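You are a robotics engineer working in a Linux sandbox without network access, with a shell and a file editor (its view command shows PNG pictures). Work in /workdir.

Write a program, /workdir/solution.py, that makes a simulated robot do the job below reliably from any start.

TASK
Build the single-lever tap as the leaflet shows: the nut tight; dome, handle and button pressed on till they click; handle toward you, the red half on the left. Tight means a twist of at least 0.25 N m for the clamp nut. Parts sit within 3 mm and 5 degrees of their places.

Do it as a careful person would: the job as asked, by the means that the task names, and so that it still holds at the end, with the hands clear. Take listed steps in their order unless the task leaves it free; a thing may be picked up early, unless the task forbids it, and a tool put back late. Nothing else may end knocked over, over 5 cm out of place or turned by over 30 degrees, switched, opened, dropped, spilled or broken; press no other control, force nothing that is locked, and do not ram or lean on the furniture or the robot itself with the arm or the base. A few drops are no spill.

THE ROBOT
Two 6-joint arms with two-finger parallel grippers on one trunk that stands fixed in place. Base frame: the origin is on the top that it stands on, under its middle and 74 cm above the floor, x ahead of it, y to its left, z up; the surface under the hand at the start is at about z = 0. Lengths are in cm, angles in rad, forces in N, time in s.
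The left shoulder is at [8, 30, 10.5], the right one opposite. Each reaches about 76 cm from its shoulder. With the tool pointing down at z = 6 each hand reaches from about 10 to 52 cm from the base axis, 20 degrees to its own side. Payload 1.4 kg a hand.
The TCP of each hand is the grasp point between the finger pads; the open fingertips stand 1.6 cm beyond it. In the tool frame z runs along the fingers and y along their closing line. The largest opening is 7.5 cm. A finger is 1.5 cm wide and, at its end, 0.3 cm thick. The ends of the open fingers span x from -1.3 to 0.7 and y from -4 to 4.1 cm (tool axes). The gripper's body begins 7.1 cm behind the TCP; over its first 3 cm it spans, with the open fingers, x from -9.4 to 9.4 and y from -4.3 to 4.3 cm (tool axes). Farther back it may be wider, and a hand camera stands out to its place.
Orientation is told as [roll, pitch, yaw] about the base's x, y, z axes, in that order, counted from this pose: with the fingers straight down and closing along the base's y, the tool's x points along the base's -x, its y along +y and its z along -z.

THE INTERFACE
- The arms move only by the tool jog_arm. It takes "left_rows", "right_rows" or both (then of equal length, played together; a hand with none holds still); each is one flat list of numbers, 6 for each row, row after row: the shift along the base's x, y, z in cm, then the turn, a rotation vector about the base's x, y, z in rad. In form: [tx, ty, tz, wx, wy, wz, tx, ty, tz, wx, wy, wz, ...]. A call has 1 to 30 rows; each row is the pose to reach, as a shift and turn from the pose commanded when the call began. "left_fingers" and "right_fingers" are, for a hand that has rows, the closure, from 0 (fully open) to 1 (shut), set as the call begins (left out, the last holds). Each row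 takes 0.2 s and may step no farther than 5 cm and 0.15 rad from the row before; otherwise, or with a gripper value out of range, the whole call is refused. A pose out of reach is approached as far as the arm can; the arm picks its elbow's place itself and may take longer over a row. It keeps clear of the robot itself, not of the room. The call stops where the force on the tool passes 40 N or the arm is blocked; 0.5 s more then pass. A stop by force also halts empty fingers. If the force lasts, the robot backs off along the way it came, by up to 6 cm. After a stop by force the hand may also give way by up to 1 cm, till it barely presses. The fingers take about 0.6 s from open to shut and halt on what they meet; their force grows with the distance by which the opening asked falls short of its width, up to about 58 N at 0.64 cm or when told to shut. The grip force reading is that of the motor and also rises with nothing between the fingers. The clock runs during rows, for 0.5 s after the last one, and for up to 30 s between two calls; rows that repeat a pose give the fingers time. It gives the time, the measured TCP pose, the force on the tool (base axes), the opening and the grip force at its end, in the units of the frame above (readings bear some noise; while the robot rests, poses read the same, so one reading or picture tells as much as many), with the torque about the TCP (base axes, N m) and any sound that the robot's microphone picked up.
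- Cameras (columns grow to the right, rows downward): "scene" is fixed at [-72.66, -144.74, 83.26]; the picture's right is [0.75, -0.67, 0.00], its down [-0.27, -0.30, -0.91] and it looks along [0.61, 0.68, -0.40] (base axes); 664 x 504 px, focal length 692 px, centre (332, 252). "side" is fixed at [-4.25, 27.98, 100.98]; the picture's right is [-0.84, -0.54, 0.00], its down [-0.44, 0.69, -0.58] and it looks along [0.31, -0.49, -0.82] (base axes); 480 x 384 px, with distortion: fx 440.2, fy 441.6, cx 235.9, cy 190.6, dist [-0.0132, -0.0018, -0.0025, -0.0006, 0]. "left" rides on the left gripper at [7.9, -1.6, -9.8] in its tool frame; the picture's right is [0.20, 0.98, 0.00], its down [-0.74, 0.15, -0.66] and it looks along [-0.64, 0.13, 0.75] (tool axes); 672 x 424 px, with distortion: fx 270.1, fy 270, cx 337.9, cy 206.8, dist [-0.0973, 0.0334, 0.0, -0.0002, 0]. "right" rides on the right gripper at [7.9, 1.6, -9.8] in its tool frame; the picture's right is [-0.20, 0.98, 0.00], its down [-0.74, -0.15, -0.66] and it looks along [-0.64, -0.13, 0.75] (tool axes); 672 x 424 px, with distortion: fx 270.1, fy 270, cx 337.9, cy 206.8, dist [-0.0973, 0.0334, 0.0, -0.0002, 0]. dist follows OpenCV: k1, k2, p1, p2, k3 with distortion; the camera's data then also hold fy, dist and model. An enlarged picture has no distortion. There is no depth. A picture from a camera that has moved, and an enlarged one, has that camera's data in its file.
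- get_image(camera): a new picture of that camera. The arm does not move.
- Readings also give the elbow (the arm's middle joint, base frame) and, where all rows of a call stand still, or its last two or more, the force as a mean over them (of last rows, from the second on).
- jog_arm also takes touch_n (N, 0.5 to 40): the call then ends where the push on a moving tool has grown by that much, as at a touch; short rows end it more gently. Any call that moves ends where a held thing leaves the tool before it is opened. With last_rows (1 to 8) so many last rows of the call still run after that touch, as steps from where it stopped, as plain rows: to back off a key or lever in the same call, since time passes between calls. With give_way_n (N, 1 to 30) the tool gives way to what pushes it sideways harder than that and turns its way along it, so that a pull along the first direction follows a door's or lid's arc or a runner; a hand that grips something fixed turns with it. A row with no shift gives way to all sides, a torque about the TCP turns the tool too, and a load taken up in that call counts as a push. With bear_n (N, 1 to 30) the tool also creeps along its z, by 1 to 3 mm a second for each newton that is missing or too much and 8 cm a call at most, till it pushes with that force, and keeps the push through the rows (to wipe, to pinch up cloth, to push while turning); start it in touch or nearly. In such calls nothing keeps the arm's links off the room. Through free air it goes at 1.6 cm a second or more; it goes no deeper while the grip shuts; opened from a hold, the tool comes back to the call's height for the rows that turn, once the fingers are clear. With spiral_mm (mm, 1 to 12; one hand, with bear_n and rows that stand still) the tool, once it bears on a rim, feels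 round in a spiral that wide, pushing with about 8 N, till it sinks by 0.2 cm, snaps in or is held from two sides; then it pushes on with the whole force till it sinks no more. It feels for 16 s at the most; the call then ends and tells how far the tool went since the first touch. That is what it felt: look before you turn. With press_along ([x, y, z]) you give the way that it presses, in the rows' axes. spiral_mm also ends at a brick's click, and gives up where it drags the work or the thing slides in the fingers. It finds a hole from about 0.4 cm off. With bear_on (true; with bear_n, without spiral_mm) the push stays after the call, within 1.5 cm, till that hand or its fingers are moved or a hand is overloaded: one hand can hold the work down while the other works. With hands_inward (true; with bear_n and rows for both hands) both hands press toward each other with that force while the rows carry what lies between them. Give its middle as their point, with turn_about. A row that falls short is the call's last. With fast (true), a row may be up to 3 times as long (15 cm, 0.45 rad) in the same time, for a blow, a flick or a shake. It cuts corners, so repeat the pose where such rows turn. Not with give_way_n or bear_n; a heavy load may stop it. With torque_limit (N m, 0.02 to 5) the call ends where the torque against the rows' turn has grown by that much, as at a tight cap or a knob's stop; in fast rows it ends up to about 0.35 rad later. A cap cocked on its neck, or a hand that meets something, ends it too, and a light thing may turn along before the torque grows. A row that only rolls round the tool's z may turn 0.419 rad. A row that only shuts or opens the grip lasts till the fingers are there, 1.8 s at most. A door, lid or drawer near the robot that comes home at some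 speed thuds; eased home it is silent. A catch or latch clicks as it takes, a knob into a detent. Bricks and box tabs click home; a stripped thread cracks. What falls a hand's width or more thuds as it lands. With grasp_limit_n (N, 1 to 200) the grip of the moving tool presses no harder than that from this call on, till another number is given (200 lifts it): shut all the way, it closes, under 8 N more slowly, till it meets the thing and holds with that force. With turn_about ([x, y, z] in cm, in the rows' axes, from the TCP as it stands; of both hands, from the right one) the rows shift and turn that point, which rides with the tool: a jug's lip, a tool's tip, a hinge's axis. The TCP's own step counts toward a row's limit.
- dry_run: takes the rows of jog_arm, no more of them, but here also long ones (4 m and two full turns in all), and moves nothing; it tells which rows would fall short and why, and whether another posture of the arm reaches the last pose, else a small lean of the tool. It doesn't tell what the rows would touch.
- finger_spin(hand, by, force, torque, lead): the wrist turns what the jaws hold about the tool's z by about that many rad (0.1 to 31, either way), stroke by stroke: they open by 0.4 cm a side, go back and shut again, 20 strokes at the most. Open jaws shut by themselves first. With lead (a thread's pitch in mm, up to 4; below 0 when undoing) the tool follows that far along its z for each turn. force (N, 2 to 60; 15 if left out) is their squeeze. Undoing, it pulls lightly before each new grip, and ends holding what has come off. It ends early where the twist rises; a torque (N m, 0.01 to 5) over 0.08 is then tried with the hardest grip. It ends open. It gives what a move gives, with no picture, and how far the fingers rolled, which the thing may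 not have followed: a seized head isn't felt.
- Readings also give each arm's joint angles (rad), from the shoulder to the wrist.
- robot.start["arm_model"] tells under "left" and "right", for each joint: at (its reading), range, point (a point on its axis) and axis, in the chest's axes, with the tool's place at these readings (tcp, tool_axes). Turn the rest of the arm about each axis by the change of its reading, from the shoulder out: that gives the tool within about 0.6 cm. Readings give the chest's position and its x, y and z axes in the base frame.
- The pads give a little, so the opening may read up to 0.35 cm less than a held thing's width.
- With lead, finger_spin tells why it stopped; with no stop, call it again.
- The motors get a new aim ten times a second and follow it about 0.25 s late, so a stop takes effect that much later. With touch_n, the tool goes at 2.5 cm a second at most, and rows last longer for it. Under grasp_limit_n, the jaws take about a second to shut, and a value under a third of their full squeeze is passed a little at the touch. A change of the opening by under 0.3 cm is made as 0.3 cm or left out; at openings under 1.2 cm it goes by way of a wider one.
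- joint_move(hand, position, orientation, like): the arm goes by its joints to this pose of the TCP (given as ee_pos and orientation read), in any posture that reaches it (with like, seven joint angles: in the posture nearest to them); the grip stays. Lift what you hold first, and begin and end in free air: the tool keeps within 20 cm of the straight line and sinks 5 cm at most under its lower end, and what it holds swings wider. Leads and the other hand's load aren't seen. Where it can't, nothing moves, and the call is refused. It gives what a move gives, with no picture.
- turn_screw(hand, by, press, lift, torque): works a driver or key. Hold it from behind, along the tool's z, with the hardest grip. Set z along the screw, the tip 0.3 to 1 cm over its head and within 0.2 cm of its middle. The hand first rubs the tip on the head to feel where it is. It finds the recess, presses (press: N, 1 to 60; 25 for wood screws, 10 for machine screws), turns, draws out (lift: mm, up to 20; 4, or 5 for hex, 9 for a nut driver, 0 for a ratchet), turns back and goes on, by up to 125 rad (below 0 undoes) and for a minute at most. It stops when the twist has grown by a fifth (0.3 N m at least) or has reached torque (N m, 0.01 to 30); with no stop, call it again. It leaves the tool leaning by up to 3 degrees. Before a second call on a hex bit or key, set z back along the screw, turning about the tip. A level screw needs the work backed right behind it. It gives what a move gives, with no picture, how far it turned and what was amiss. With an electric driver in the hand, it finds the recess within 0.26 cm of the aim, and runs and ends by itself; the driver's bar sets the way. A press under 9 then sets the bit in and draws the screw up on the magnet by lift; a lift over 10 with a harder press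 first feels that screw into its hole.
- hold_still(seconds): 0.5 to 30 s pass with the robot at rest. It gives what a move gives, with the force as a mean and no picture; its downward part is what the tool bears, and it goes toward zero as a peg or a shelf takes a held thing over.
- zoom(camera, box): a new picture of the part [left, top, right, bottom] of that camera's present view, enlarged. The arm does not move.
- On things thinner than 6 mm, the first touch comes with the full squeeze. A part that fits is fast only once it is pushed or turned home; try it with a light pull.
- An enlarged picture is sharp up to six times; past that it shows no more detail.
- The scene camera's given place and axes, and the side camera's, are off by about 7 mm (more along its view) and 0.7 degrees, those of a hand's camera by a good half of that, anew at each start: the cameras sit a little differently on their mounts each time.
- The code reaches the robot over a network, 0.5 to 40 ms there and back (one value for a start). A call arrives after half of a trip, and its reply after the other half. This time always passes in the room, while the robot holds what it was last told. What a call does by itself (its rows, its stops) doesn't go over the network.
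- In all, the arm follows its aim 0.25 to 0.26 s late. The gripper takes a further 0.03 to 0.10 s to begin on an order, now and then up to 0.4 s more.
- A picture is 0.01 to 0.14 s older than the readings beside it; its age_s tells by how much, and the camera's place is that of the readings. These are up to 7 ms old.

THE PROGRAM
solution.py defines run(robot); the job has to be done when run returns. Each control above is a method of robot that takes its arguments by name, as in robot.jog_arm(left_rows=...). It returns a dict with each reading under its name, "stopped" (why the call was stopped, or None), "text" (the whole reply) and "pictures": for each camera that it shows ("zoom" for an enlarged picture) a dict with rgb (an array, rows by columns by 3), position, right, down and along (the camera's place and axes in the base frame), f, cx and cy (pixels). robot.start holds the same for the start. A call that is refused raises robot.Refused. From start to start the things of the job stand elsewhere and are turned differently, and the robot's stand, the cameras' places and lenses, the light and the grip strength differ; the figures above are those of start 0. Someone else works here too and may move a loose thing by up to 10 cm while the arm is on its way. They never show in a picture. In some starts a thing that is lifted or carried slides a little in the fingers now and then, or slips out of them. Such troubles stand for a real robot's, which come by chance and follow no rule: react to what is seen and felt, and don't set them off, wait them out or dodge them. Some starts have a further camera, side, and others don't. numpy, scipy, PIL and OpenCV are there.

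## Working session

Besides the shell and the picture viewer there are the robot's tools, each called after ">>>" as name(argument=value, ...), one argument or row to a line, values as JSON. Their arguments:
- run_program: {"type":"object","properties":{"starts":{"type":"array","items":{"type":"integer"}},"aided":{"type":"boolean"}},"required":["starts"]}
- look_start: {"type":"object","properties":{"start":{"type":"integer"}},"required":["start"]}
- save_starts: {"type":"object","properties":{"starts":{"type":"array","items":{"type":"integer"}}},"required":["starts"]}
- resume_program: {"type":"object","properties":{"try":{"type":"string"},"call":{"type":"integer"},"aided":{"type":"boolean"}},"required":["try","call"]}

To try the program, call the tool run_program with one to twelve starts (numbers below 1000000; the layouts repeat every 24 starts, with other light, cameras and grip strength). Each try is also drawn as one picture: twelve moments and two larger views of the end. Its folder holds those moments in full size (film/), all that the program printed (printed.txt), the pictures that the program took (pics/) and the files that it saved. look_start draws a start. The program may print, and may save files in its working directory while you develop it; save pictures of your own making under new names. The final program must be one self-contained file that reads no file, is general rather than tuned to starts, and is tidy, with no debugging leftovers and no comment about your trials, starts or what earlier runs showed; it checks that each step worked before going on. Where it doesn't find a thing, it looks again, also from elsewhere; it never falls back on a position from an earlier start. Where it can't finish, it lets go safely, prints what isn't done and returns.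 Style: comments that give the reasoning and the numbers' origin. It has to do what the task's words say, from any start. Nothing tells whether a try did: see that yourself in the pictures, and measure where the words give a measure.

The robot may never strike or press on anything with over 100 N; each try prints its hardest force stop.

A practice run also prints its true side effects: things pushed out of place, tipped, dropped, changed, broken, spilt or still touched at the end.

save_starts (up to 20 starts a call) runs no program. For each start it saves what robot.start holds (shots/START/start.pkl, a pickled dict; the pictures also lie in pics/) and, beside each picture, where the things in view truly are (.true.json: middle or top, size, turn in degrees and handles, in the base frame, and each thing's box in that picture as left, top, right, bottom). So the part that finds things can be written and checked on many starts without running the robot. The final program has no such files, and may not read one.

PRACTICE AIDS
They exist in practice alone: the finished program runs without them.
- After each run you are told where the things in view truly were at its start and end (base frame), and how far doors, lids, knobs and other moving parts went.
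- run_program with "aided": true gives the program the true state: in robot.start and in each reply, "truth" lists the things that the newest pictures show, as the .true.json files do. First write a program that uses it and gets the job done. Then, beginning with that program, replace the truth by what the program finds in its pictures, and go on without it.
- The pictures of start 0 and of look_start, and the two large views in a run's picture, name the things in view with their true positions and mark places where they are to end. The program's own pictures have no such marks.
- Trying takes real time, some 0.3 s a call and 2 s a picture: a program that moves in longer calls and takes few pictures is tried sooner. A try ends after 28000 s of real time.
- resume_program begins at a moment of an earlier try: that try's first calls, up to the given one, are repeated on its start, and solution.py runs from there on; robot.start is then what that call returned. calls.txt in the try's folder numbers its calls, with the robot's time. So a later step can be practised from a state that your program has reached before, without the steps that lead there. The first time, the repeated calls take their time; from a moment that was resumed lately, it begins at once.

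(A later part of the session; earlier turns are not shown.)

>>> run_program(
  starts=[4026,4050,4074,4098,4122,4146,5000,5001,5002,5004,5005,5009],
  aided=true,
)

```text
start 4026: the program ran to its end; ended at 368 s after 199 calls; force stops 0; side effects: none; picture: runs/046_start4026/film.png
truly, at the start (base frame, cm): base ring middle [43.5, -16.3, 0.6], turned -155.0 degrees; glide ring middle [71.4, 8.9, 1.8], turned -81.0 degrees; tap spout middle [42.8, 5.3, 2.6], turned -66.0 degrees; glide ring middle [62.6, 7.5, 1.8], turned -81.0 degrees; tap cartridge middle [29.5, -5.0, 3.0], turned -20.0 degrees; clamp nut middle [33.9, -17.8, 1.3], turned 102.0 degrees; dome cover middle [23.7, 5.5, 1.8], turned -140.0 degrees; tap handle middle [22.9, -18.3, 1.7], turned 158.0 degrees; red and blue button middle [18.2, 16.0, 0.5], turned -83.0 degrees; single-lever tap leaflet middle [46.1, -36.1, 13.3], turned 180.0 degrees; ribbed board middle [67.0, 8.2, 0.8], turned -171.0 degrees; peg board middle [74.5, -14.0, 2.9], turned -180.0 degrees
truly, at the end (base frame, cm): base ring middle [44.5, -7.0, 2.3], turned 159.0 degrees; glide ring middle [44.5, -7.1, 8.3], turned -105.0 degrees; tap spout middle [44.4, 0.6, 7.7], turned -179.0 degrees; glide ring middle [44.6, -7.1, 3.1], turned -53.0 degrees; tap cartridge middle [29.5, -5.0, 3.0], turned -20.0 degrees; clamp nut middle [33.9, -17.8, 1.3], turned 102.0 degrees; dome cover middle [23.7, 5.5, 1.8], turned -140.0 degrees; tap handle middle [22.9, -18.3, 1.7], turned 158.0 degrees; red and blue button middle [18.2, 16.0, 0.5], turned -83.0 degrees; single-lever tap leaflet middle [46.1, -36.1, 13.3], turned 180.0 degrees
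Not done: the cartridge isn't fitted; the nut isn't fitted; the dome isn't fitted; the handle isn't fitted; the button isn't fitted.

start 4050: the program ran to its end; ended at 518 s after 307 calls; force stops 0; side effects: none; picture: runs/046_start4050/film.png
truly, at the start (base frame, cm): base ring middle [43.5, -16.3, 0.6], turned -155.0 degrees; glide ring middle [71.4, 8.9, 1.8], turned -81.0 degrees; tap spout middle [42.8, 5.3, 2.6], turned -66.0 degrees; glide ring middle [62.6, 7.5, 1.8], turned -81.0 degrees; tap cartridge middle [29.5, -5.0, 3.0], turned -20.0 degrees; clamp nut middle [33.9, -17.8, 1.3], turned 102.0 degrees; dome cover middle [23.7, 5.5, 1.8], turned -140.0 degrees; tap handle middle [22.9, -18.3, 1.7], turned 158.0 degrees; red and blue button middle [18.2, 16.0, 0.5], turned -83.0 degrees; single-lever tap leaflet middle [46.1, -36.1, 13.3], turned 180.0 degrees; ribbed board middle [67.0, 8.2, 0.8], turned -171.0 degrees; peg board middle [74.5, -14.0, 2.9], turned -180.0 degrees
truly, at the end (base frame, cm): base ring middle [44.5, -7.0, 2.3], turned 143.0 degrees; glide ring middle [44.5, -7.0, 8.3], turned -104.0 degrees; tap spout middle [44.5, 0.6, 7.7], turned -180.0 degrees; glide ring middle [44.5, -7.0, 3.1], turned -94.0 degrees; tap cartridge middle [29.5, -5.0, 3.0], turned -20.0 degrees; clamp nut middle [33.9, -17.8, 1.3], turned 102.0 degrees; dome cover middle [23.7, 5.5, 1.8], turned -140.0 degrees; tap handle middle [22.9, -18.3, 1.7], turned 158.0 degrees; red and blue button middle [18.2, 16.0, 0.5], turned -83.0 degrees; single-lever tap leaflet middle [46.1, -36.1, 13.3], turned 180.0 degrees
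base ring: the base ring isn't where it was
glide ring: the fingers met something on their way to the glide ring
Not done: the cartridge isn't fitted; the nut isn't fitted; the dome isn't fitted; the handle isn't fitted; the button isn't fitted.

start 4074: the program ran to its end; ended at 411 s after 230 calls; force stops 0; side effects: none; picture: runs/046_start4074/film.png
truly, at the start (base frame, cm): base ring middle [43.5, -16.3, 0.6], turned -155.0 degrees; glide ring middle [71.4, 8.9, 1.8], turned -81.0 degrees; tap spout middle [42.8, 5.3, 2.6], turned -66.0 degrees; glide ring middle [62.6, 7.5, 1.8], turned -81.0 degrees; tap cartridge middle [29.5, -5.0, 3.0], turned -20.0 degrees; clamp nut middle [33.9, -17.8, 1.3], turned 102.0 degrees; dome cover middle [23.7, 5.5, 1.8], turned -140.0 degrees; tap handle middle [22.9, -18.3, 1.7], turned 158.0 degrees; red and blue button middle [18.2, 16.0, 0.5], turned -83.0 degrees; single-lever tap leaflet middle [46.1, -36.1, 13.3], turned 180.0 degrees; ribbed board middle [67.0, 8.2, 0.8], turned -171.0 degrees; peg board middle [74.5, -14.0, 2.9], turned -180.0 degrees
truly, at the end (base frame, cm): base ring middle [44.5, -7.1, 2.3], turned -67.0 degrees; glide ring middle [44.5, -7.0, 8.3], turned -102.0 degrees; tap spout middle [44.6, 0.6, 7.7], turned 180.0 degrees; glide ring middle [44.5, -7.0, 3.1], turned -81.0 degrees; tap cartridge middle [29.5, -5.0, 3.0], turned -20.0 degrees; clamp nut middle [33.9, -17.8, 1.3], turned 102.0 degrees; dome cover middle [23.7, 5.5, 1.8], turned -140.0 degrees; tap handle middle [22.9, -18.3, 1.7], turned 158.0 degrees; red and blue button middle [18.2, 16.0, 0.5], turned -83.0 degrees; single-lever tap leaflet middle [46.1, -36.1, 13.3], turned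 180.0 degrees
Not done: the cartridge isn't fitted; the nut isn't fitted; the dome isn't fitted; the handle isn't fitted; the button isn't fitted.

start 4098: the program ran to its end; ended at 541 s after 313 calls; force stops 0; side effects: none; picture: runs/046_start4098/film.png
truly, at the start (base frame, cm): base ring middle [43.5, -16.3, 0.6], turned -155.0 degrees; glide ring middle [71.4, 8.9, 1.8], turned -81.0 degrees; tap spout middle [42.8, 5.3, 2.6], turned -66.0 degrees; glide ring middle [62.6, 7.5, 1.8], turned -81.0 degrees; tap cartridge middle [29.5, -5.0, 3.0], turned -20.0 degrees; clamp nut middle [33.9, -17.8, 1.3], turned 102.0 degrees; dome cover middle [23.7, 5.5, 1.8], turned -140.0 degrees; tap handle middle [22.9, -18.3, 1.7], turned 158.0 degrees; red and blue button middle [18.2, 16.0, 0.5], turned -83.0 degrees; single-lever tap leaflet middle [46.1, -36.1, 13.3], turned 180.0 degrees; ribbed board middle [67.0, 8.2, 0.8], turned -171.0 degrees; peg board middle [74.5, -14.0, 2.9], turned -180.0 degrees
truly, at the end (base frame, cm): base ring middle [44.5, -7.0, 2.3], turned 172.0 degrees; glide ring middle [44.5, -7.0, 8.3], turned -105.0 degrees; tap spout middle [44.5, 0.6, 7.7], turned 180.0 degrees; glide ring middle [44.5, -7.0, 3.1], turned -82.0 degrees; tap cartridge middle [29.5, -5.0, 3.0], turned -20.0 degrees; clamp nut middle [33.9, -17.8, 1.3], turned 102.0 degrees; dome cover middle [23.7, 5.5, 1.8], turned -140.0 degrees; tap handle middle [22.9, -18.3, 1.7], turned 158.0 degrees; red and blue button middle [18.2, 16.0, 0.5], turned -83.0 degrees; single-lever tap leaflet middle [46.1, -36.1, 13.3], turned 180.0 degrees
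glide ring: the glide ring doesn't slide on
Not done: the cartridge isn't fitted; the nut isn't fitted; the dome isn't fitted; the handle isn't fitted; the button isn't fitted.

start 4122: the program ran to its end; ended at 1151 s after 597 calls; force stops 0; side effects: none; picture: runs/046_start4122/film.png
truly, at the start (base frame, cm): base ring middle [43.5, -16.3, 0.6], turned -155.0 degrees; glide ring middle [71.4, 8.9, 1.8], turned -81.0 degrees; tap spout middle [42.8, 5.3, 2.6], turned -66.0 degrees; glide ring middle [62.6, 7.5, 1.8], turned -81.0 degrees; tap cartridge middle [29.5, -5.0, 3.0], turned -20.0 degrees; clamp nut middle [33.9, -17.8, 1.3], turned 102.0 degrees; dome cover middle [23.7, 5.5, 1.8], turned -140.0 degrees; tap handle middle [22.9, -18.3, 1.7], turned 158.0 degrees; red and blue button middle [18.2, 16.0, 0.5], turned -83.0 degrees; single-lever tap leaflet middle [46.1, -36.1, 13.3], turned 180.0 degrees; ribbed board middle [67.0, 8.2, 0.8], turned -171.0 degrees; peg board middle [74.5, -14.0, 2.9], turned -180.0 degrees
truly, at the end (base frame, cm): base ring middle [44.5, -7.0, 2.3], turned -67.0 degrees; glide ring middle [99.4, -10.0, 0.2], turned 71.0 degrees; tap spout middle [44.4, 0.6, 7.7], turned -180.0 degrees; glide ring middle [44.5, -7.0, 3.1], turned -55.0 degrees; tap cartridge middle [29.5, -5.0, 3.0], turned -20.0 degrees; clamp nut middle [33.9, -17.8, 1.3], turned 102.0 degrees; dome cover middle [23.7, 5.5, 1.8], turned -140.0 degrees; tap handle middle [22.9, -18.3, 1.7], turned 158.0 degrees; red and blue button middle [18.2, 16.0, 0.5], turned -83.0 degrees; single-lever tap leaflet middle [46.1, -36.1, 13.3], turned 180.0 degrees
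glide ring: the fingers didn't shut on the glide ring
glide ring: the glide ring isn't where it was
glide ring: the glide ring isn't to be found
glide ring: the glide ring isn't to be found
glide ring: the glide ring isn't to be found
glide ring: the glide ring isn't to be found
glide ring: the glide ring isn't to be found
glide ring: the glide ring isn't to be found
glide ring: the glide ring isn't to be found
Not done: the glide ring isn't fitted; the cartridge isn't fitted; the nut isn't fitted; the dome isn't fitted; the handle isn't fitted; the button isn't fitted.

start 4146: the program ran to its end; ended at 559 s after 312 calls; force stops 0; side effects: none; picture: runs/046_start4146/film.png
truly, at the start (base frame, cm): base ring middle [43.5, -16.3, 0.6], turned -155.0 degrees; glide ring middle [71.4, 8.9, 1.8], turned -81.0 degrees; tap spout middle [42.8, 5.3, 2.6], turned -66.0 degrees; glide ring middle [62.6, 7.5, 1.8], turned -81.0 degrees; tap cartridge middle [29.5, -5.0, 3.0], turned -20.0 degrees; clamp nut middle [33.9, -17.8, 1.3], turned 102.0 degrees; dome cover middle [23.7, 5.5, 1.8], turned -140.0 degrees; tap handle middle [22.9, -18.3, 1.7], turned 158.0 degrees; red and blue button middle [18.2, 16.0, 0.5], turned -83.0 degrees; single-lever tap leaflet middle [46.1, -36.1, 13.3], turned 180.0 degrees; ribbed board middle [67.0, 8.2, 0.8], turned -171.0 degrees; peg board middle [74.5, -14.0, 2.9], turned -180.0 degrees
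truly, at the end (base frame, cm): base ring middle [44.5, -7.0, 2.3], turned -65.0 degrees; glide ring middle [44.4, -7.0, 8.3], turned -105.0 degrees; tap spout middle [44.4, 0.6, 7.7], turned -180.0 degrees; glide ring middle [44.4, -7.0, 3.1], turned -81.0 degrees; tap cartridge middle [29.5, -5.0, 3.0], turned -20.0 degrees; clamp nut middle [33.9, -17.8, 1.3], turned 102.0 degrees; dome cover middle [23.7, 5.5, 1.8], turned -140.0 degrees; tap handle middle [22.9, -18.3, 1.7], turned 158.0 degrees; red and blue button middle [18.2, 16.0, 0.5], turned -83.0 degrees; single-lever tap leaflet middle [46.1, -36.1, 13.3], turned 180.0 degrees
glide ring: the glide ring doesn't slide on
Not done: the cartridge isn't fitted; the nut isn't fitted; the dome isn't fitted; the handle isn't fitted; the button isn't fitted.

start 5000: the program ran to its end; ended at 388 s after 207 calls; force stops 0; side effects: none; picture: runs/046_start5000/film.png
truly, at the start (base frame, cm): base ring middle [52.1, 20.3, 0.6], turned 135.0 degrees; glide ring middle [38.5, 51.0, 1.8], turned -16.0 degrees; tap spout middle [65.6, 30.3, 2.6], turned -61.0 degrees; glide ring middle [36.0, 42.4, 1.8], turned -16.0 degrees; tap cartridge middle [25.8, 5.4, 3.0], turned 69.0 degrees; clamp nut middle [43.3, 14.4, 1.3], turned 148.0 degrees; dome cover middle [15.8, 13.6, 1.8], turned 6.0 degrees; tap handle middle [38.5, 30.3, 1.7], turned -41.0 degrees; red and blue button middle [18.1, -7.2, 0.5], turned -168.0 degrees; ribbed board middle [37.3, 46.7, 0.8], turned -106.0 degrees; peg board middle [65.7, 34.7, 2.9], turned -128.0 degrees; single-lever tap leaflet middle [54.0, -1.5, 13.3], turned -136.0 degrees
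truly, at the end (base frame, cm): base ring middle [36.4, 19.5, 2.3], turned 150.0 degrees; glide ring middle [36.4, 19.4, 8.3], turned -30.0 degrees; tap spout middle [31.1, 24.9, 7.7], turned -136.0 degrees; glide ring middle [36.4, 19.4, 3.1], turned -46.0 degrees; tap cartridge middle [25.8, 5.4, 3.0], turned 69.0 degrees; clamp nut middle [43.3, 14.4, 1.3], turned 148.0 degrees; dome cover middle [15.8, 13.6, 1.8], turned 6.0 degrees; tap handle middle [38.5, 30.3, 1.7], turned -41.0 degrees; red and blue button middle [18.1, -7.2, 0.5], turned -168.0 degrees; ribbed board middle [37.3, 46.7, 0.8], turned -106.0 degrees; single-lever tap leaflet middle [54.0, -1.5, 13.3], turned -136.0 degrees
glide ring: the glide ring didn't get onto the tap
Not done: the cartridge isn't fitted; the nut isn't fitted; the dome isn't fitted; the handle isn't fitted; the button isn't fitted.

start 5001: the program ran to its end; ended at 393 s after 225 calls; force stops 0; side effects: none; picture: runs/046_start5001/film.png
truly, at the start (base frame, cm): base ring middle [46.7, 13.2, 0.6], turned -161.0 degrees; glide ring middle [41.0, 53.4, 1.8], turned -12.0 degrees; tap spout middle [55.7, 31.9, 5.8], turned 152.0 degrees; glide ring middle [39.0, 44.6, 1.8], turned -12.0 degrees; tap cartridge middle [22.3, 28.7, 3.0], turned 20.0 degrees; clamp nut middle [22.6, -4.4, 1.3], turned -67.0 degrees; dome cover middle [35.4, -0.6, 1.8], turned 173.0 degrees; tap handle middle [27.7, 8.6, 1.7], turned 68.0 degrees; red and blue button middle [41.0, 7.1, 0.5], turned -89.0 degrees; ribbed board middle [40.0, 49.0, 0.8], turned -102.0 degrees; single-lever tap leaflet middle [60.5, 1.7, 13.3], turned -135.0 degrees; peg board middle [55.2, 30.9, 2.9], turned -118.0 degrees
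truly, at the end (base frame, cm): base ring middle [36.5, 19.5, 2.3], turned 172.0 degrees; glide ring middle [36.4, 19.4, 3.1], turned -27.0 degrees; tap spout middle [31.0, 24.8, 7.7], turned -135.0 degrees; glide ring middle [36.5, 19.5, 8.3], turned -29.0 degrees; tap cartridge middle [22.3, 28.7, 3.0], turned 20.0 degrees; clamp nut middle [22.6, -4.4, 1.3], turned -67.0 degrees; dome cover middle [35.4, -0.6, 1.8], turned 173.0 degrees; tap handle middle [27.7, 8.6, 1.7], turned 68.0 degrees; red and blue button middle [41.0, 7.1, 0.5], turned -89.0 degrees; ribbed board middle [40.0, 49.0, 0.8], turned -102.0 degrees
glide ring: the glide ring didn't get onto the tap
Not done: the cartridge isn't fitted; the nut isn't fitted; the dome isn't fitted; the handle isn't fitted; the button isn't fitted.

start 5002: the program ran to its end; ended at 326 s after 189 calls; force stops 0; side effects: none; picture: runs/046_start5002/film.png
truly, at the start (base frame, cm): base ring middle [18.5, 9.9, 0.6], turned 125.0 degrees; glide ring middle [28.7, 19.2, 1.8], turned 1.0 degrees; tap spout middle [48.9, 29.4, 3.2], turned -121.0 degrees; tap cartridge middle [23.2, -31.2, 3.0], turned 135.0 degrees; clamp nut middle [53.5, -35.9, 1.3], turned -8.0 degrees; dome cover middle [34.7, -31.1, 1.8], turned 92.0 degrees; tap handle middle [45.1, -14.5, 1.7], turned -17.0 degrees; red and blue button middle [28.2, -14.8, 0.5], turned -109.0 degrees; peg board middle [42.3, 31.6, 2.9], turned -105.0 degrees; ribbed board middle [28.7, 14.7, 0.8], turned -89.0 degrees; single-lever tap leaflet middle [63.3, -4.2, 13.3], turned -85.0 degrees
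truly, at the end (base frame, cm): base ring middle [37.0, -5.5, 2.3], turned 90.0 degrees; glide ring middle [36.9, -5.5, 8.3], turned -15.0 degrees; tap spout middle [29.4, -5.4, 7.7], turned -91.0 degrees; glide ring middle [37.0, -5.5, 3.1], turned 15.0 degrees; tap cartridge middle [23.2, -31.2, 3.0], turned 135.0 degrees; clamp nut middle [53.5, -35.9, 1.3], turned -8.0 degrees; dome cover middle [34.7, -31.1, 1.8], turned 92.0 degrees; tap handle middle [45.1, -14.5, 1.7], turned -17.0 degrees; red and blue button middle [28.2, -14.8, 0.5], turned -109.0 degrees; peg board middle [42.3, 31.6, 2.9], turned -105.0 degrees; ribbed board middle [28.7, 14.7, 0.8], turned -89.0 degrees
glide ring: the glide ring didn't get onto the tap
Not done: the cartridge isn't fitted; the nut isn't fitted; the dome isn't fitted; the handle isn't fitted; the button isn't fitted.

start 5004: the program ran to its end; ended at 371 s after 201 calls; force stops 0; side effects: none; picture: runs/046_start5004/film.png
truly, at the start (base frame, cm): base ring middle [38.6, 9.8, 0.6], turned 22.0 degrees; glide ring middle [56.9, 45.9, 1.8], turned -54.0 degrees; tap spout middle [33.5, 27.9, 2.2], turned 151.0 degrees; glide ring middle [49.6, 40.5, 1.8], turned -54.0 degrees; tap cartridge middle [46.7, 11.5, 3.0], turned -134.0 degrees; clamp nut middle [22.8, -1.8, 1.3], turned -147.0 degrees; dome cover middle [9.9, -7.2, 1.8], turned -45.0 degrees; tap handle middle [16.4, 15.4, 1.7], turned -69.0 degrees; red and blue button middle [11.6, 3.0, 0.5], turned 157.0 degrees; ribbed board middle [53.2, 43.2, 0.8], turned -144.0 degrees; peg board middle [62.6, 35.7, 2.9], turned -135.0 degrees; single-lever tap leaflet middle [64.1, 5.6, 13.3], turned -135.0 degrees
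truly, at the end (base frame, cm): base ring middle [36.4, 19.4, 2.3], turned 39.0 degrees; glide ring middle [36.5, 19.4, 3.1], turned -38.0 degrees; tap spout middle [31.0, 24.8, 7.7], turned -135.0 degrees; glide ring middle [36.4, 19.5, 8.3], turned -60.0 degrees; tap cartridge middle [46.7, 11.5, 3.0], turned -134.0 degrees; clamp nut middle [22.8, -1.8, 1.3], turned -147.0 degrees; dome cover middle [9.9, -7.2, 1.8], turned -45.0 degrees; tap handle middle [16.4, 15.4, 1.7], turned -69.0 degrees; red and blue button middle [11.6, 3.0, 0.5], turned 157.0 degrees; ribbed board middle [53.2, 43.2, 0.8], turned -144.0 degrees
glide ring: the glide ring didn't get onto the tap
Not done: the cartridge isn't fitted; the nut isn't fitted; the dome isn't fitted; the handle isn't fitted; the button isn't fitted.

start 5005: the program ran to its end; ended at 360 s after 198 calls; force stops 0; side effects: none; picture: runs/046_start5005/film.png
truly, at the start (base frame, cm): base ring middle [25.7, 3.9, 0.6], turned -47.0 degrees; glide ring middle [30.3, 33.1, 1.8], turned 17.0 degrees; tap spout middle [48.9, 32.2, 3.2], turned -137.0 degrees; glide ring middle [33.0, 24.5, 1.8], turned 17.0 degrees; tap cartridge middle [22.8, -5.7, 3.0], turned -179.0 degrees; clamp nut middle [32.5, -22.0, 1.3], turned -135.0 degrees; dome cover middle [23.9, -13.0, 1.8], turned 47.0 degrees; tap handle middle [43.1, -20.5, 1.7], turned -4.0 degrees; red and blue button middle [34.5, -33.3, 0.5], turned -24.0 degrees; peg board middle [44.4, 28.0, 2.9], turned -87.0 degrees; ribbed board middle [31.6, 28.8, 0.8], turned -73.0 degrees; single-lever tap leaflet middle [61.1, -15.9, 13.3], turned -98.0 degrees
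truly, at the end (base frame, cm): base ring middle [37.0, -5.5, 2.3], turned -62.0 degrees; glide ring middle [37.0, -5.5, 8.3], turned -92.0 degrees; tap spout middle [29.4, -5.5, 7.7], turned -90.0 degrees; glide ring middle [37.0, -5.5, 3.1], turned -19.0 degrees; tap cartridge middle [22.8, -5.7, 3.0], turned -179.0 degrees; clamp nut middle [32.5, -22.0, 1.3], turned -135.0 degrees; dome cover middle [23.9, -13.0, 1.8], turned 47.0 degrees; tap handle middle [43.1, -20.5, 1.7], turned -4.0 degrees; red and blue button middle [34.5, -33.3, 0.5], turned -24.0 degrees; ribbed board middle [31.6, 28.8, 0.8], turned -73.0 degrees; peg board middle [44.4, 28.0, 2.9], turned -87.0 degrees
glide ring: the glide ring didn't get onto the tap
Not done: the cartridge isn't fitted; the nut isn't fitted; the dome isn't fitted; the handle isn't fitted; the button isn't fitted.

start 5009: the program ran to its end; ended at 369 s after 204 calls; force stops 0; side effects: none; picture: runs/046_start5009/film.png
truly, at the start (base frame, cm): base ring middle [51.2, 24.4, 0.6], turned -110.0 degrees; glide ring middle [49.2, 45.7, 1.8], turned -43.0 degrees; tap spout middle [29.3, 28.2, 2.6], turned -70.0 degrees; glide ring middle [43.1, 39.1, 1.8], turned -43.0 degrees; tap cartridge middle [28.4, 8.8, 3.0], turned -135.0 degrees; clamp nut middle [-4.9, 16.0, 1.3], turned 157.0 degrees; dome cover middle [8.4, -10.8, 1.8], turned 177.0 degrees; tap handle middle [38.8, 11.1, 1.7], turned -156.0 degrees; red and blue button middle [13.2, -4.9, 0.5], turned -178.0 degrees; ribbed board middle [46.2, 42.4, 0.8], turned -133.0 degrees; peg board middle [62.6, 35.7, 2.9], turned -135.0 degrees; single-lever tap leaflet middle [50.9, -3.1, 13.3], turned -130.0 degrees
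truly, at the end (base frame, cm): base ring middle [36.4, 19.4, 2.3], turned -127.0 degrees; glide ring middle [36.4, 19.5, 8.3], turned -45.0 degrees; tap spout middle [31.0, 24.9, 7.7], turned -135.0 degrees; glide ring middle [36.4, 19.4, 3.1], turned -45.0 degrees; tap cartridge middle [28.4, 8.8, 3.0], turned -135.0 degrees; clamp nut middle [-4.9, 16.0, 1.3], turned 157.0 degrees; dome cover middle [8.4, -10.8, 1.8], turned 177.0 degrees; tap handle middle [38.8, 11.1, 1.7], turned -155.0 degrees; red and blue button middle [13.2, -4.9, 0.5], turned -178.0 degrees; single-lever tap leaflet middle [50.9, -3.1, 13.3], turned -130.0 degrees; ribbed board middle [46.2, 42.4, 0.8], turned -133.0 degrees
glide ring: the glide ring didn't get onto the tap
Not done: the cartridge isn't fitted; the nut isn't fitted; the dome isn't fitted; the handle isn't fitted; the button isn't fitted.
```

```bash
cd /workdir; wc -l src/*.py; grep -nE "=====|SETBACK|RESULT|GRIP|gripped|located|inspected|plan|place|TRUE|SNAP|CHECKPOINT" runs/046_start4122/out.txt | cut -c1-260 | head -90
```

```text
   181 src/a_geom.py
   122 src/b_mesh.py
   109 src/c_parts.py
   258 src/d_vision.py
   132 src/e_space.py
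   282 src/f_arm.py
   248 src/g_cell.py
   325 src/h_plan.py
   293 src/i_find.py
   282 src/j_survey.py
   293 src/k_handle.py
   169 src/l_fit.py
   170 src/m_steps.py
    40 src/z_run.py
  2904 total
62:[52 53s] CHECKPOINT p1 call 52
64:[52 53s] ===== advance base ring
65:[52 53s] plan base ring right cost 1.5 final lean 0.24 open 7.5 at [ 43.54 -16.23] target [ 0.    0.    1.8  -2.36]
72:[58 62s] located base ring off 0.05 [ 43.42 -16.42  -0.01]
73:[58 62s]    TRUE base ring [43.5, -16.3, 0.6] yaw -155.0 tilt 0 [0.0, 1.1]
74:[58 62s] plan base ring right cost 1.5 final lean 0.36 open 7.5 at [ 43.42 -16.42] target [-0.   0.   1.8  0. ]
75:[58 62s] GRIP base ring right cost 1.5 final lean 0.36 open 7.5 at [ 43.42 -16.42] target [-0.   0.   1.8  0. ]
78:[61 72s] located base ring off 0.11 [ 43.46 -16.32  -0.  ]
79:[61 72s]    TRUE base ring [43.5, -16.3, 0.6] yaw -155.0 tilt 0 [0.0, 1.1]
82:[64 80s] gripped True 5.63 52.5 [0.41 0.46 1.65 0.92 1.91 1.4 ] [-0.01  0.02  0.01  0.11  0.13  0.07]
85:[66 83s]    TRUE base ring [43.3, -16.4, 5.5] yaw -155.0 tilt 0 [4.9, 6.1]
88:[68 88s]    TRUE base ring [44.6, -7.0, 14.9] yaw -68.0 tilt 0 [14.4, 15.5]
95:[71 91s]    TRUE base ring [44.4, -6.9, 12.3] yaw -67.0 tilt 1 [11.7, 12.9]
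124:[87 118s]    TRUE base ring [44.5, -7.0, 3.6] yaw -67.0 tilt 0 [3.0, 4.1]
129:[91 126s] inspected base ring True [-0.01 -0.    1.8  -0.28 -0.07 -0.38]
130:[91 126s]    TRUE base ring [44.5, -7.0, 2.4] yaw -67.0 tilt 0 [1.8, 2.9]
131:[91 126s] RESULT advance base ring True whim 0.0 cpu 24
132:[91 126s] CHECKPOINT p2 call 91
134:[91 126s] ===== advance glide ring
135:[91 126s] plan glide ring left cost 2.2 final lean 0.72 open 7.3 at [62.77  7.36] target [ 0.    0.    2.9  -1.57]
145:[99 135s] located glide ring off 0.04 [62.66  7.38  1.58]
146:[99 135s]    TRUE glide ring [71.4, 8.9, 1.8] yaw -81.0 tilt 0 [1.6, 2.0]
147:[99 135s]    TRUE glide ring [62.6, 7.5, 1.8] yaw -81.0 tilt 0 [1.6, 2.0]
148:[99 135s] plan glide ring left cost 2.5 final lean 0.82 open 7.3 at [62.66  7.38] target [ 0.    0.    2.9  -1.05]
149:[99 135s] GRIP glide ring left cost 2.5 final lean 0.82 open 7.3 at [62.66  7.38] target [ 0.    0.    2.9  -1.05]
152:[103 144s] located glide ring off 0.19 [62.81  7.5   1.6 ]
153:[103 144s]    TRUE glide ring [71.4, 8.9, 1.8] yaw -81.0 tilt 0 [1.6, 2.0]
154:[103 144s]    TRUE glide ring [62.6, 7.5, 1.8] yaw -81.0 tilt 0 [1.6, 2.0]
158:[107 154s] gripped True 5.32 52.3 [ 0.28  0.92  1.02  0.49  1.07 -0.57] [ 0.03 -0.05  0.08  0.05 -0.18  0.02]
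161:[109 158s]    TRUE glide ring [71.5, 8.9, 1.8] yaw -81.0 tilt 0 [1.6, 2.0]
162:[109 158s]    TRUE glide ring [62.8, 7.6, 7.1] yaw -81.0 tilt 1 [6.9, 7.4]
165:[111 161s]    TRUE glide ring [71.5, 8.9, 1.8] yaw -81.0 tilt 0 [1.6, 2.0]
166:[111 161s]    TRUE glide ring [44.5, -7.1, 13.8] yaw -54.0 tilt 1 [13.6, 14.0]
173:[114 165s]    TRUE glide ring [71.5, 8.9, 1.8] yaw -81.0 tilt 0 [1.6, 2.0]
174:[114 165s]    TRUE glide ring [44.4, -7.2, 12.1] yaw -54.0 tilt 1 [11.8, 12.4]
223:[140 209s]    TRUE glide ring [71.5, 8.9, 1.8] yaw -81.0 tilt 0 [1.6, 2.0]
224:[140 209s]    TRUE glide ring [44.5, -7.0, 3.6] yaw -55.0 tilt 0 [3.4, 3.9]
229:[144 216s] inspected glide ring True [  0.02   0.01   2.87  -0.06   0.01 -60.11]
230:[144 216s]    TRUE glide ring [71.5, 8.9, 1.8] yaw -81.0 tilt 0 [1.6, 2.0]
231:[144 216s]    TRUE glide ring [44.5, -7.0, 3.1] yaw -55.0 tilt 0 [2.9, 3.3]
232:[144 216s] RESULT advance glide ring True whim 0.0 cpu 31
233:[144 216s] CHECKPOINT p3 call 144
235:[144 216s] ===== advance spout
236:[144 216s] plan spout left cost 3.7 VIA lean 0.36 open 7.3 at [51.34  9.44] target 
240:[147 224s] located spout off 1.02 [50.85  8.79  0.94]
241:[147 224s]    TRUE tap spout [42.8, 5.3, 2.6] yaw -66.0 tilt 20 [-5.1, 10.4]
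242:[147 224s] plan spout left cost 3.7 VIA lean 0.24 open 7.3 at [50.85  8.79] target 
243:[147 224s] GRIP spout left cost 3.7 VIA lean 0.24 open 7.3 at [50.85  8.79] target 
246:[151 235s] located spout off 0.16 [50.86  8.8   0.95]
247:[151 235s]    TRUE tap spout [42.8, 5.3, 2.6] yaw -66.0 tilt 20 [-5.1, 10.4]
253:[157 251s] gripped True 5.28 51.9 [0.57 0.63 1.34 0.79 2.07 0.89] [-0.08  0.   -0.02  0.21  0.04  0.  ]
256:[160 256s]    TRUE tap spout [43.4, 5.1, 9.9] yaw -66.0 tilt 21 [2.0, 17.8]
258:[160 256s] place [36.41  8.36  0.94] tilt 0.35 yaw 2.09 tool lean 0.59
260:[162 264s]    TRUE tap spout [32.2, 15.6, 7.4] yaw -150.0 tilt 20 [-0.4, 15.2]
268:[171 286s] plan spout right cost 1.4 final lean 0.48 open 7.3 at [36.58  8.36] target [ 0.   -0.    3.35  0.  ]
272:[176 297s] located spout off 0.22 [36.59  8.38  0.94]
273:[176 297s]    TRUE tap spout [32.1, 15.9, 2.6] yaw -149.0 tilt 20 [-5.1, 10.3]
274:[176 297s] plan spout right cost 1.3 final lean 0.48 open 7.3 at [36.59  8.38] target [ 0.   -0.    3.35  0.  ]
275:[176 297s] GRIP spout right cost 1.3 final lean 0.48 open 7.3 at [36.59  8.38] target [ 0.   -0.    3.35  0.  ]
278:[179 302s] located spout off 0.16 [36.75  8.34  0.94]
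279:[179 302s]    TRUE tap spout [32.1, 15.9, 2.6] yaw -149.0 tilt 20 [-5.1, 10.3]
282:[182 310s] gripped True 5.46 51.5 [ 1.01  0.74  1.11  0.93  1.69 -0.39] [-0.05  0.05 -0.05  0.11  0.05  0.39]
285:[185 316s]    TRUE tap spout [32.4, 16.5, 9.8] yaw -149.0 tilt 19 [2.2, 17.4]
288:[187 319s]    TRUE tap spout [44.3, 0.6, 18.7] yaw -178.0 tilt 0 [14.2, 23.3]
295:[190 322s]    TRUE tap spout [44.5, 0.4, 16.6] yaw -179.0 tilt 0 [12.0, 21.1]
308:[198 339s]    TRUE tap spout [44.5, 0.6, 7.8] yaw -180.0 tilt 0 [3.3, 12.4]
314:[204 348s] inspected spout True [-0.11 -0.03  3.23  0.26  2.72 -0.46]
315:[204 348s]    TRUE tap spout [44.4, 0.6, 7.7] yaw -180.0 tilt 2 [2.9, 12.5]
316:[204 348s] RESULT advance spout True whim 0.2 cpu 51
317:[204 348s] CHECKPOINT p4 call 204
319:[204 348s] ===== advance glide ring
320:[204 348s] plan glide ring left cost 5.1 final lean 0.91 open 7.3 at [71.57  8.76] target [ 0.    0.    8.14 -1.83]
321:[204 348s] plan glide ring left cost 5.1 final lean 0.91 open 7.3 at [71.57  8.76] target [ 0.    0.    8.14 -1.83]
325:[208 360s] located glide ring off 0.02 [71.54  8.67  1.59]
326:[208 360s]    TRUE glide ring [71.5, 8.9, 1.8] yaw -81.0 tilt 0 [1.6, 2.0]
327:[208 360s]    TRUE glide ring [44.5, -7.0, 3.1] yaw -55.0 tilt 0 [2.9, 3.3]
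328:[208 360s] plan glide ring left cost 5.4 final lean 0.91 open 7.3 at [71.54  8.67] target [ 0.    0.    8.14 -1.83]
329:[208 360s] GRIP glide ring left cost 5.4 final lean 0.91 open 7.3 at [71.54  8.67] target [ 0.    0.    8.14 -1.83]
332:[211 366s] located glide ring off 0.11 [71.62  8.76  1.61]
333:[211 366s]    TRUE glide ring [71.5, 8.9, 1.8] yaw -81.0 tilt 0 [1.6, 2.0]
334:[211 366s]    TRUE glide ring [44.5, -7.0, 3.1] yaw -55.0 tilt 0 [2.9, 3.3]
339:[218 382s] SETBACK the fingers didn't shut on the glide ring
340:[218 382s] plan glide ring left cost 10.3 final lean 0.95 open 7.3 at [71.62  8.76] target [ 0.    0.    8.14 -1.83]
341:[218 382s] plan glide ring left cost 10.5 final lean 0.91 open 7.3 at [71.62  8.76] target [ 0.    0.    8.14 -1.83]
346:[222 386s] SETBACK the glide ring isn't where it was
379:[277 492s] SETBACK the glide ring isn't to be found
409:[330 600s] SETBACK the glide ring isn't to be found
439:[383 706s] SETBACK the glide ring isn't to be found
469:[436 814s] SETBACK the glide ring isn't to be found
499:[489 921s] SETBACK the glide ring isn't to be found
```

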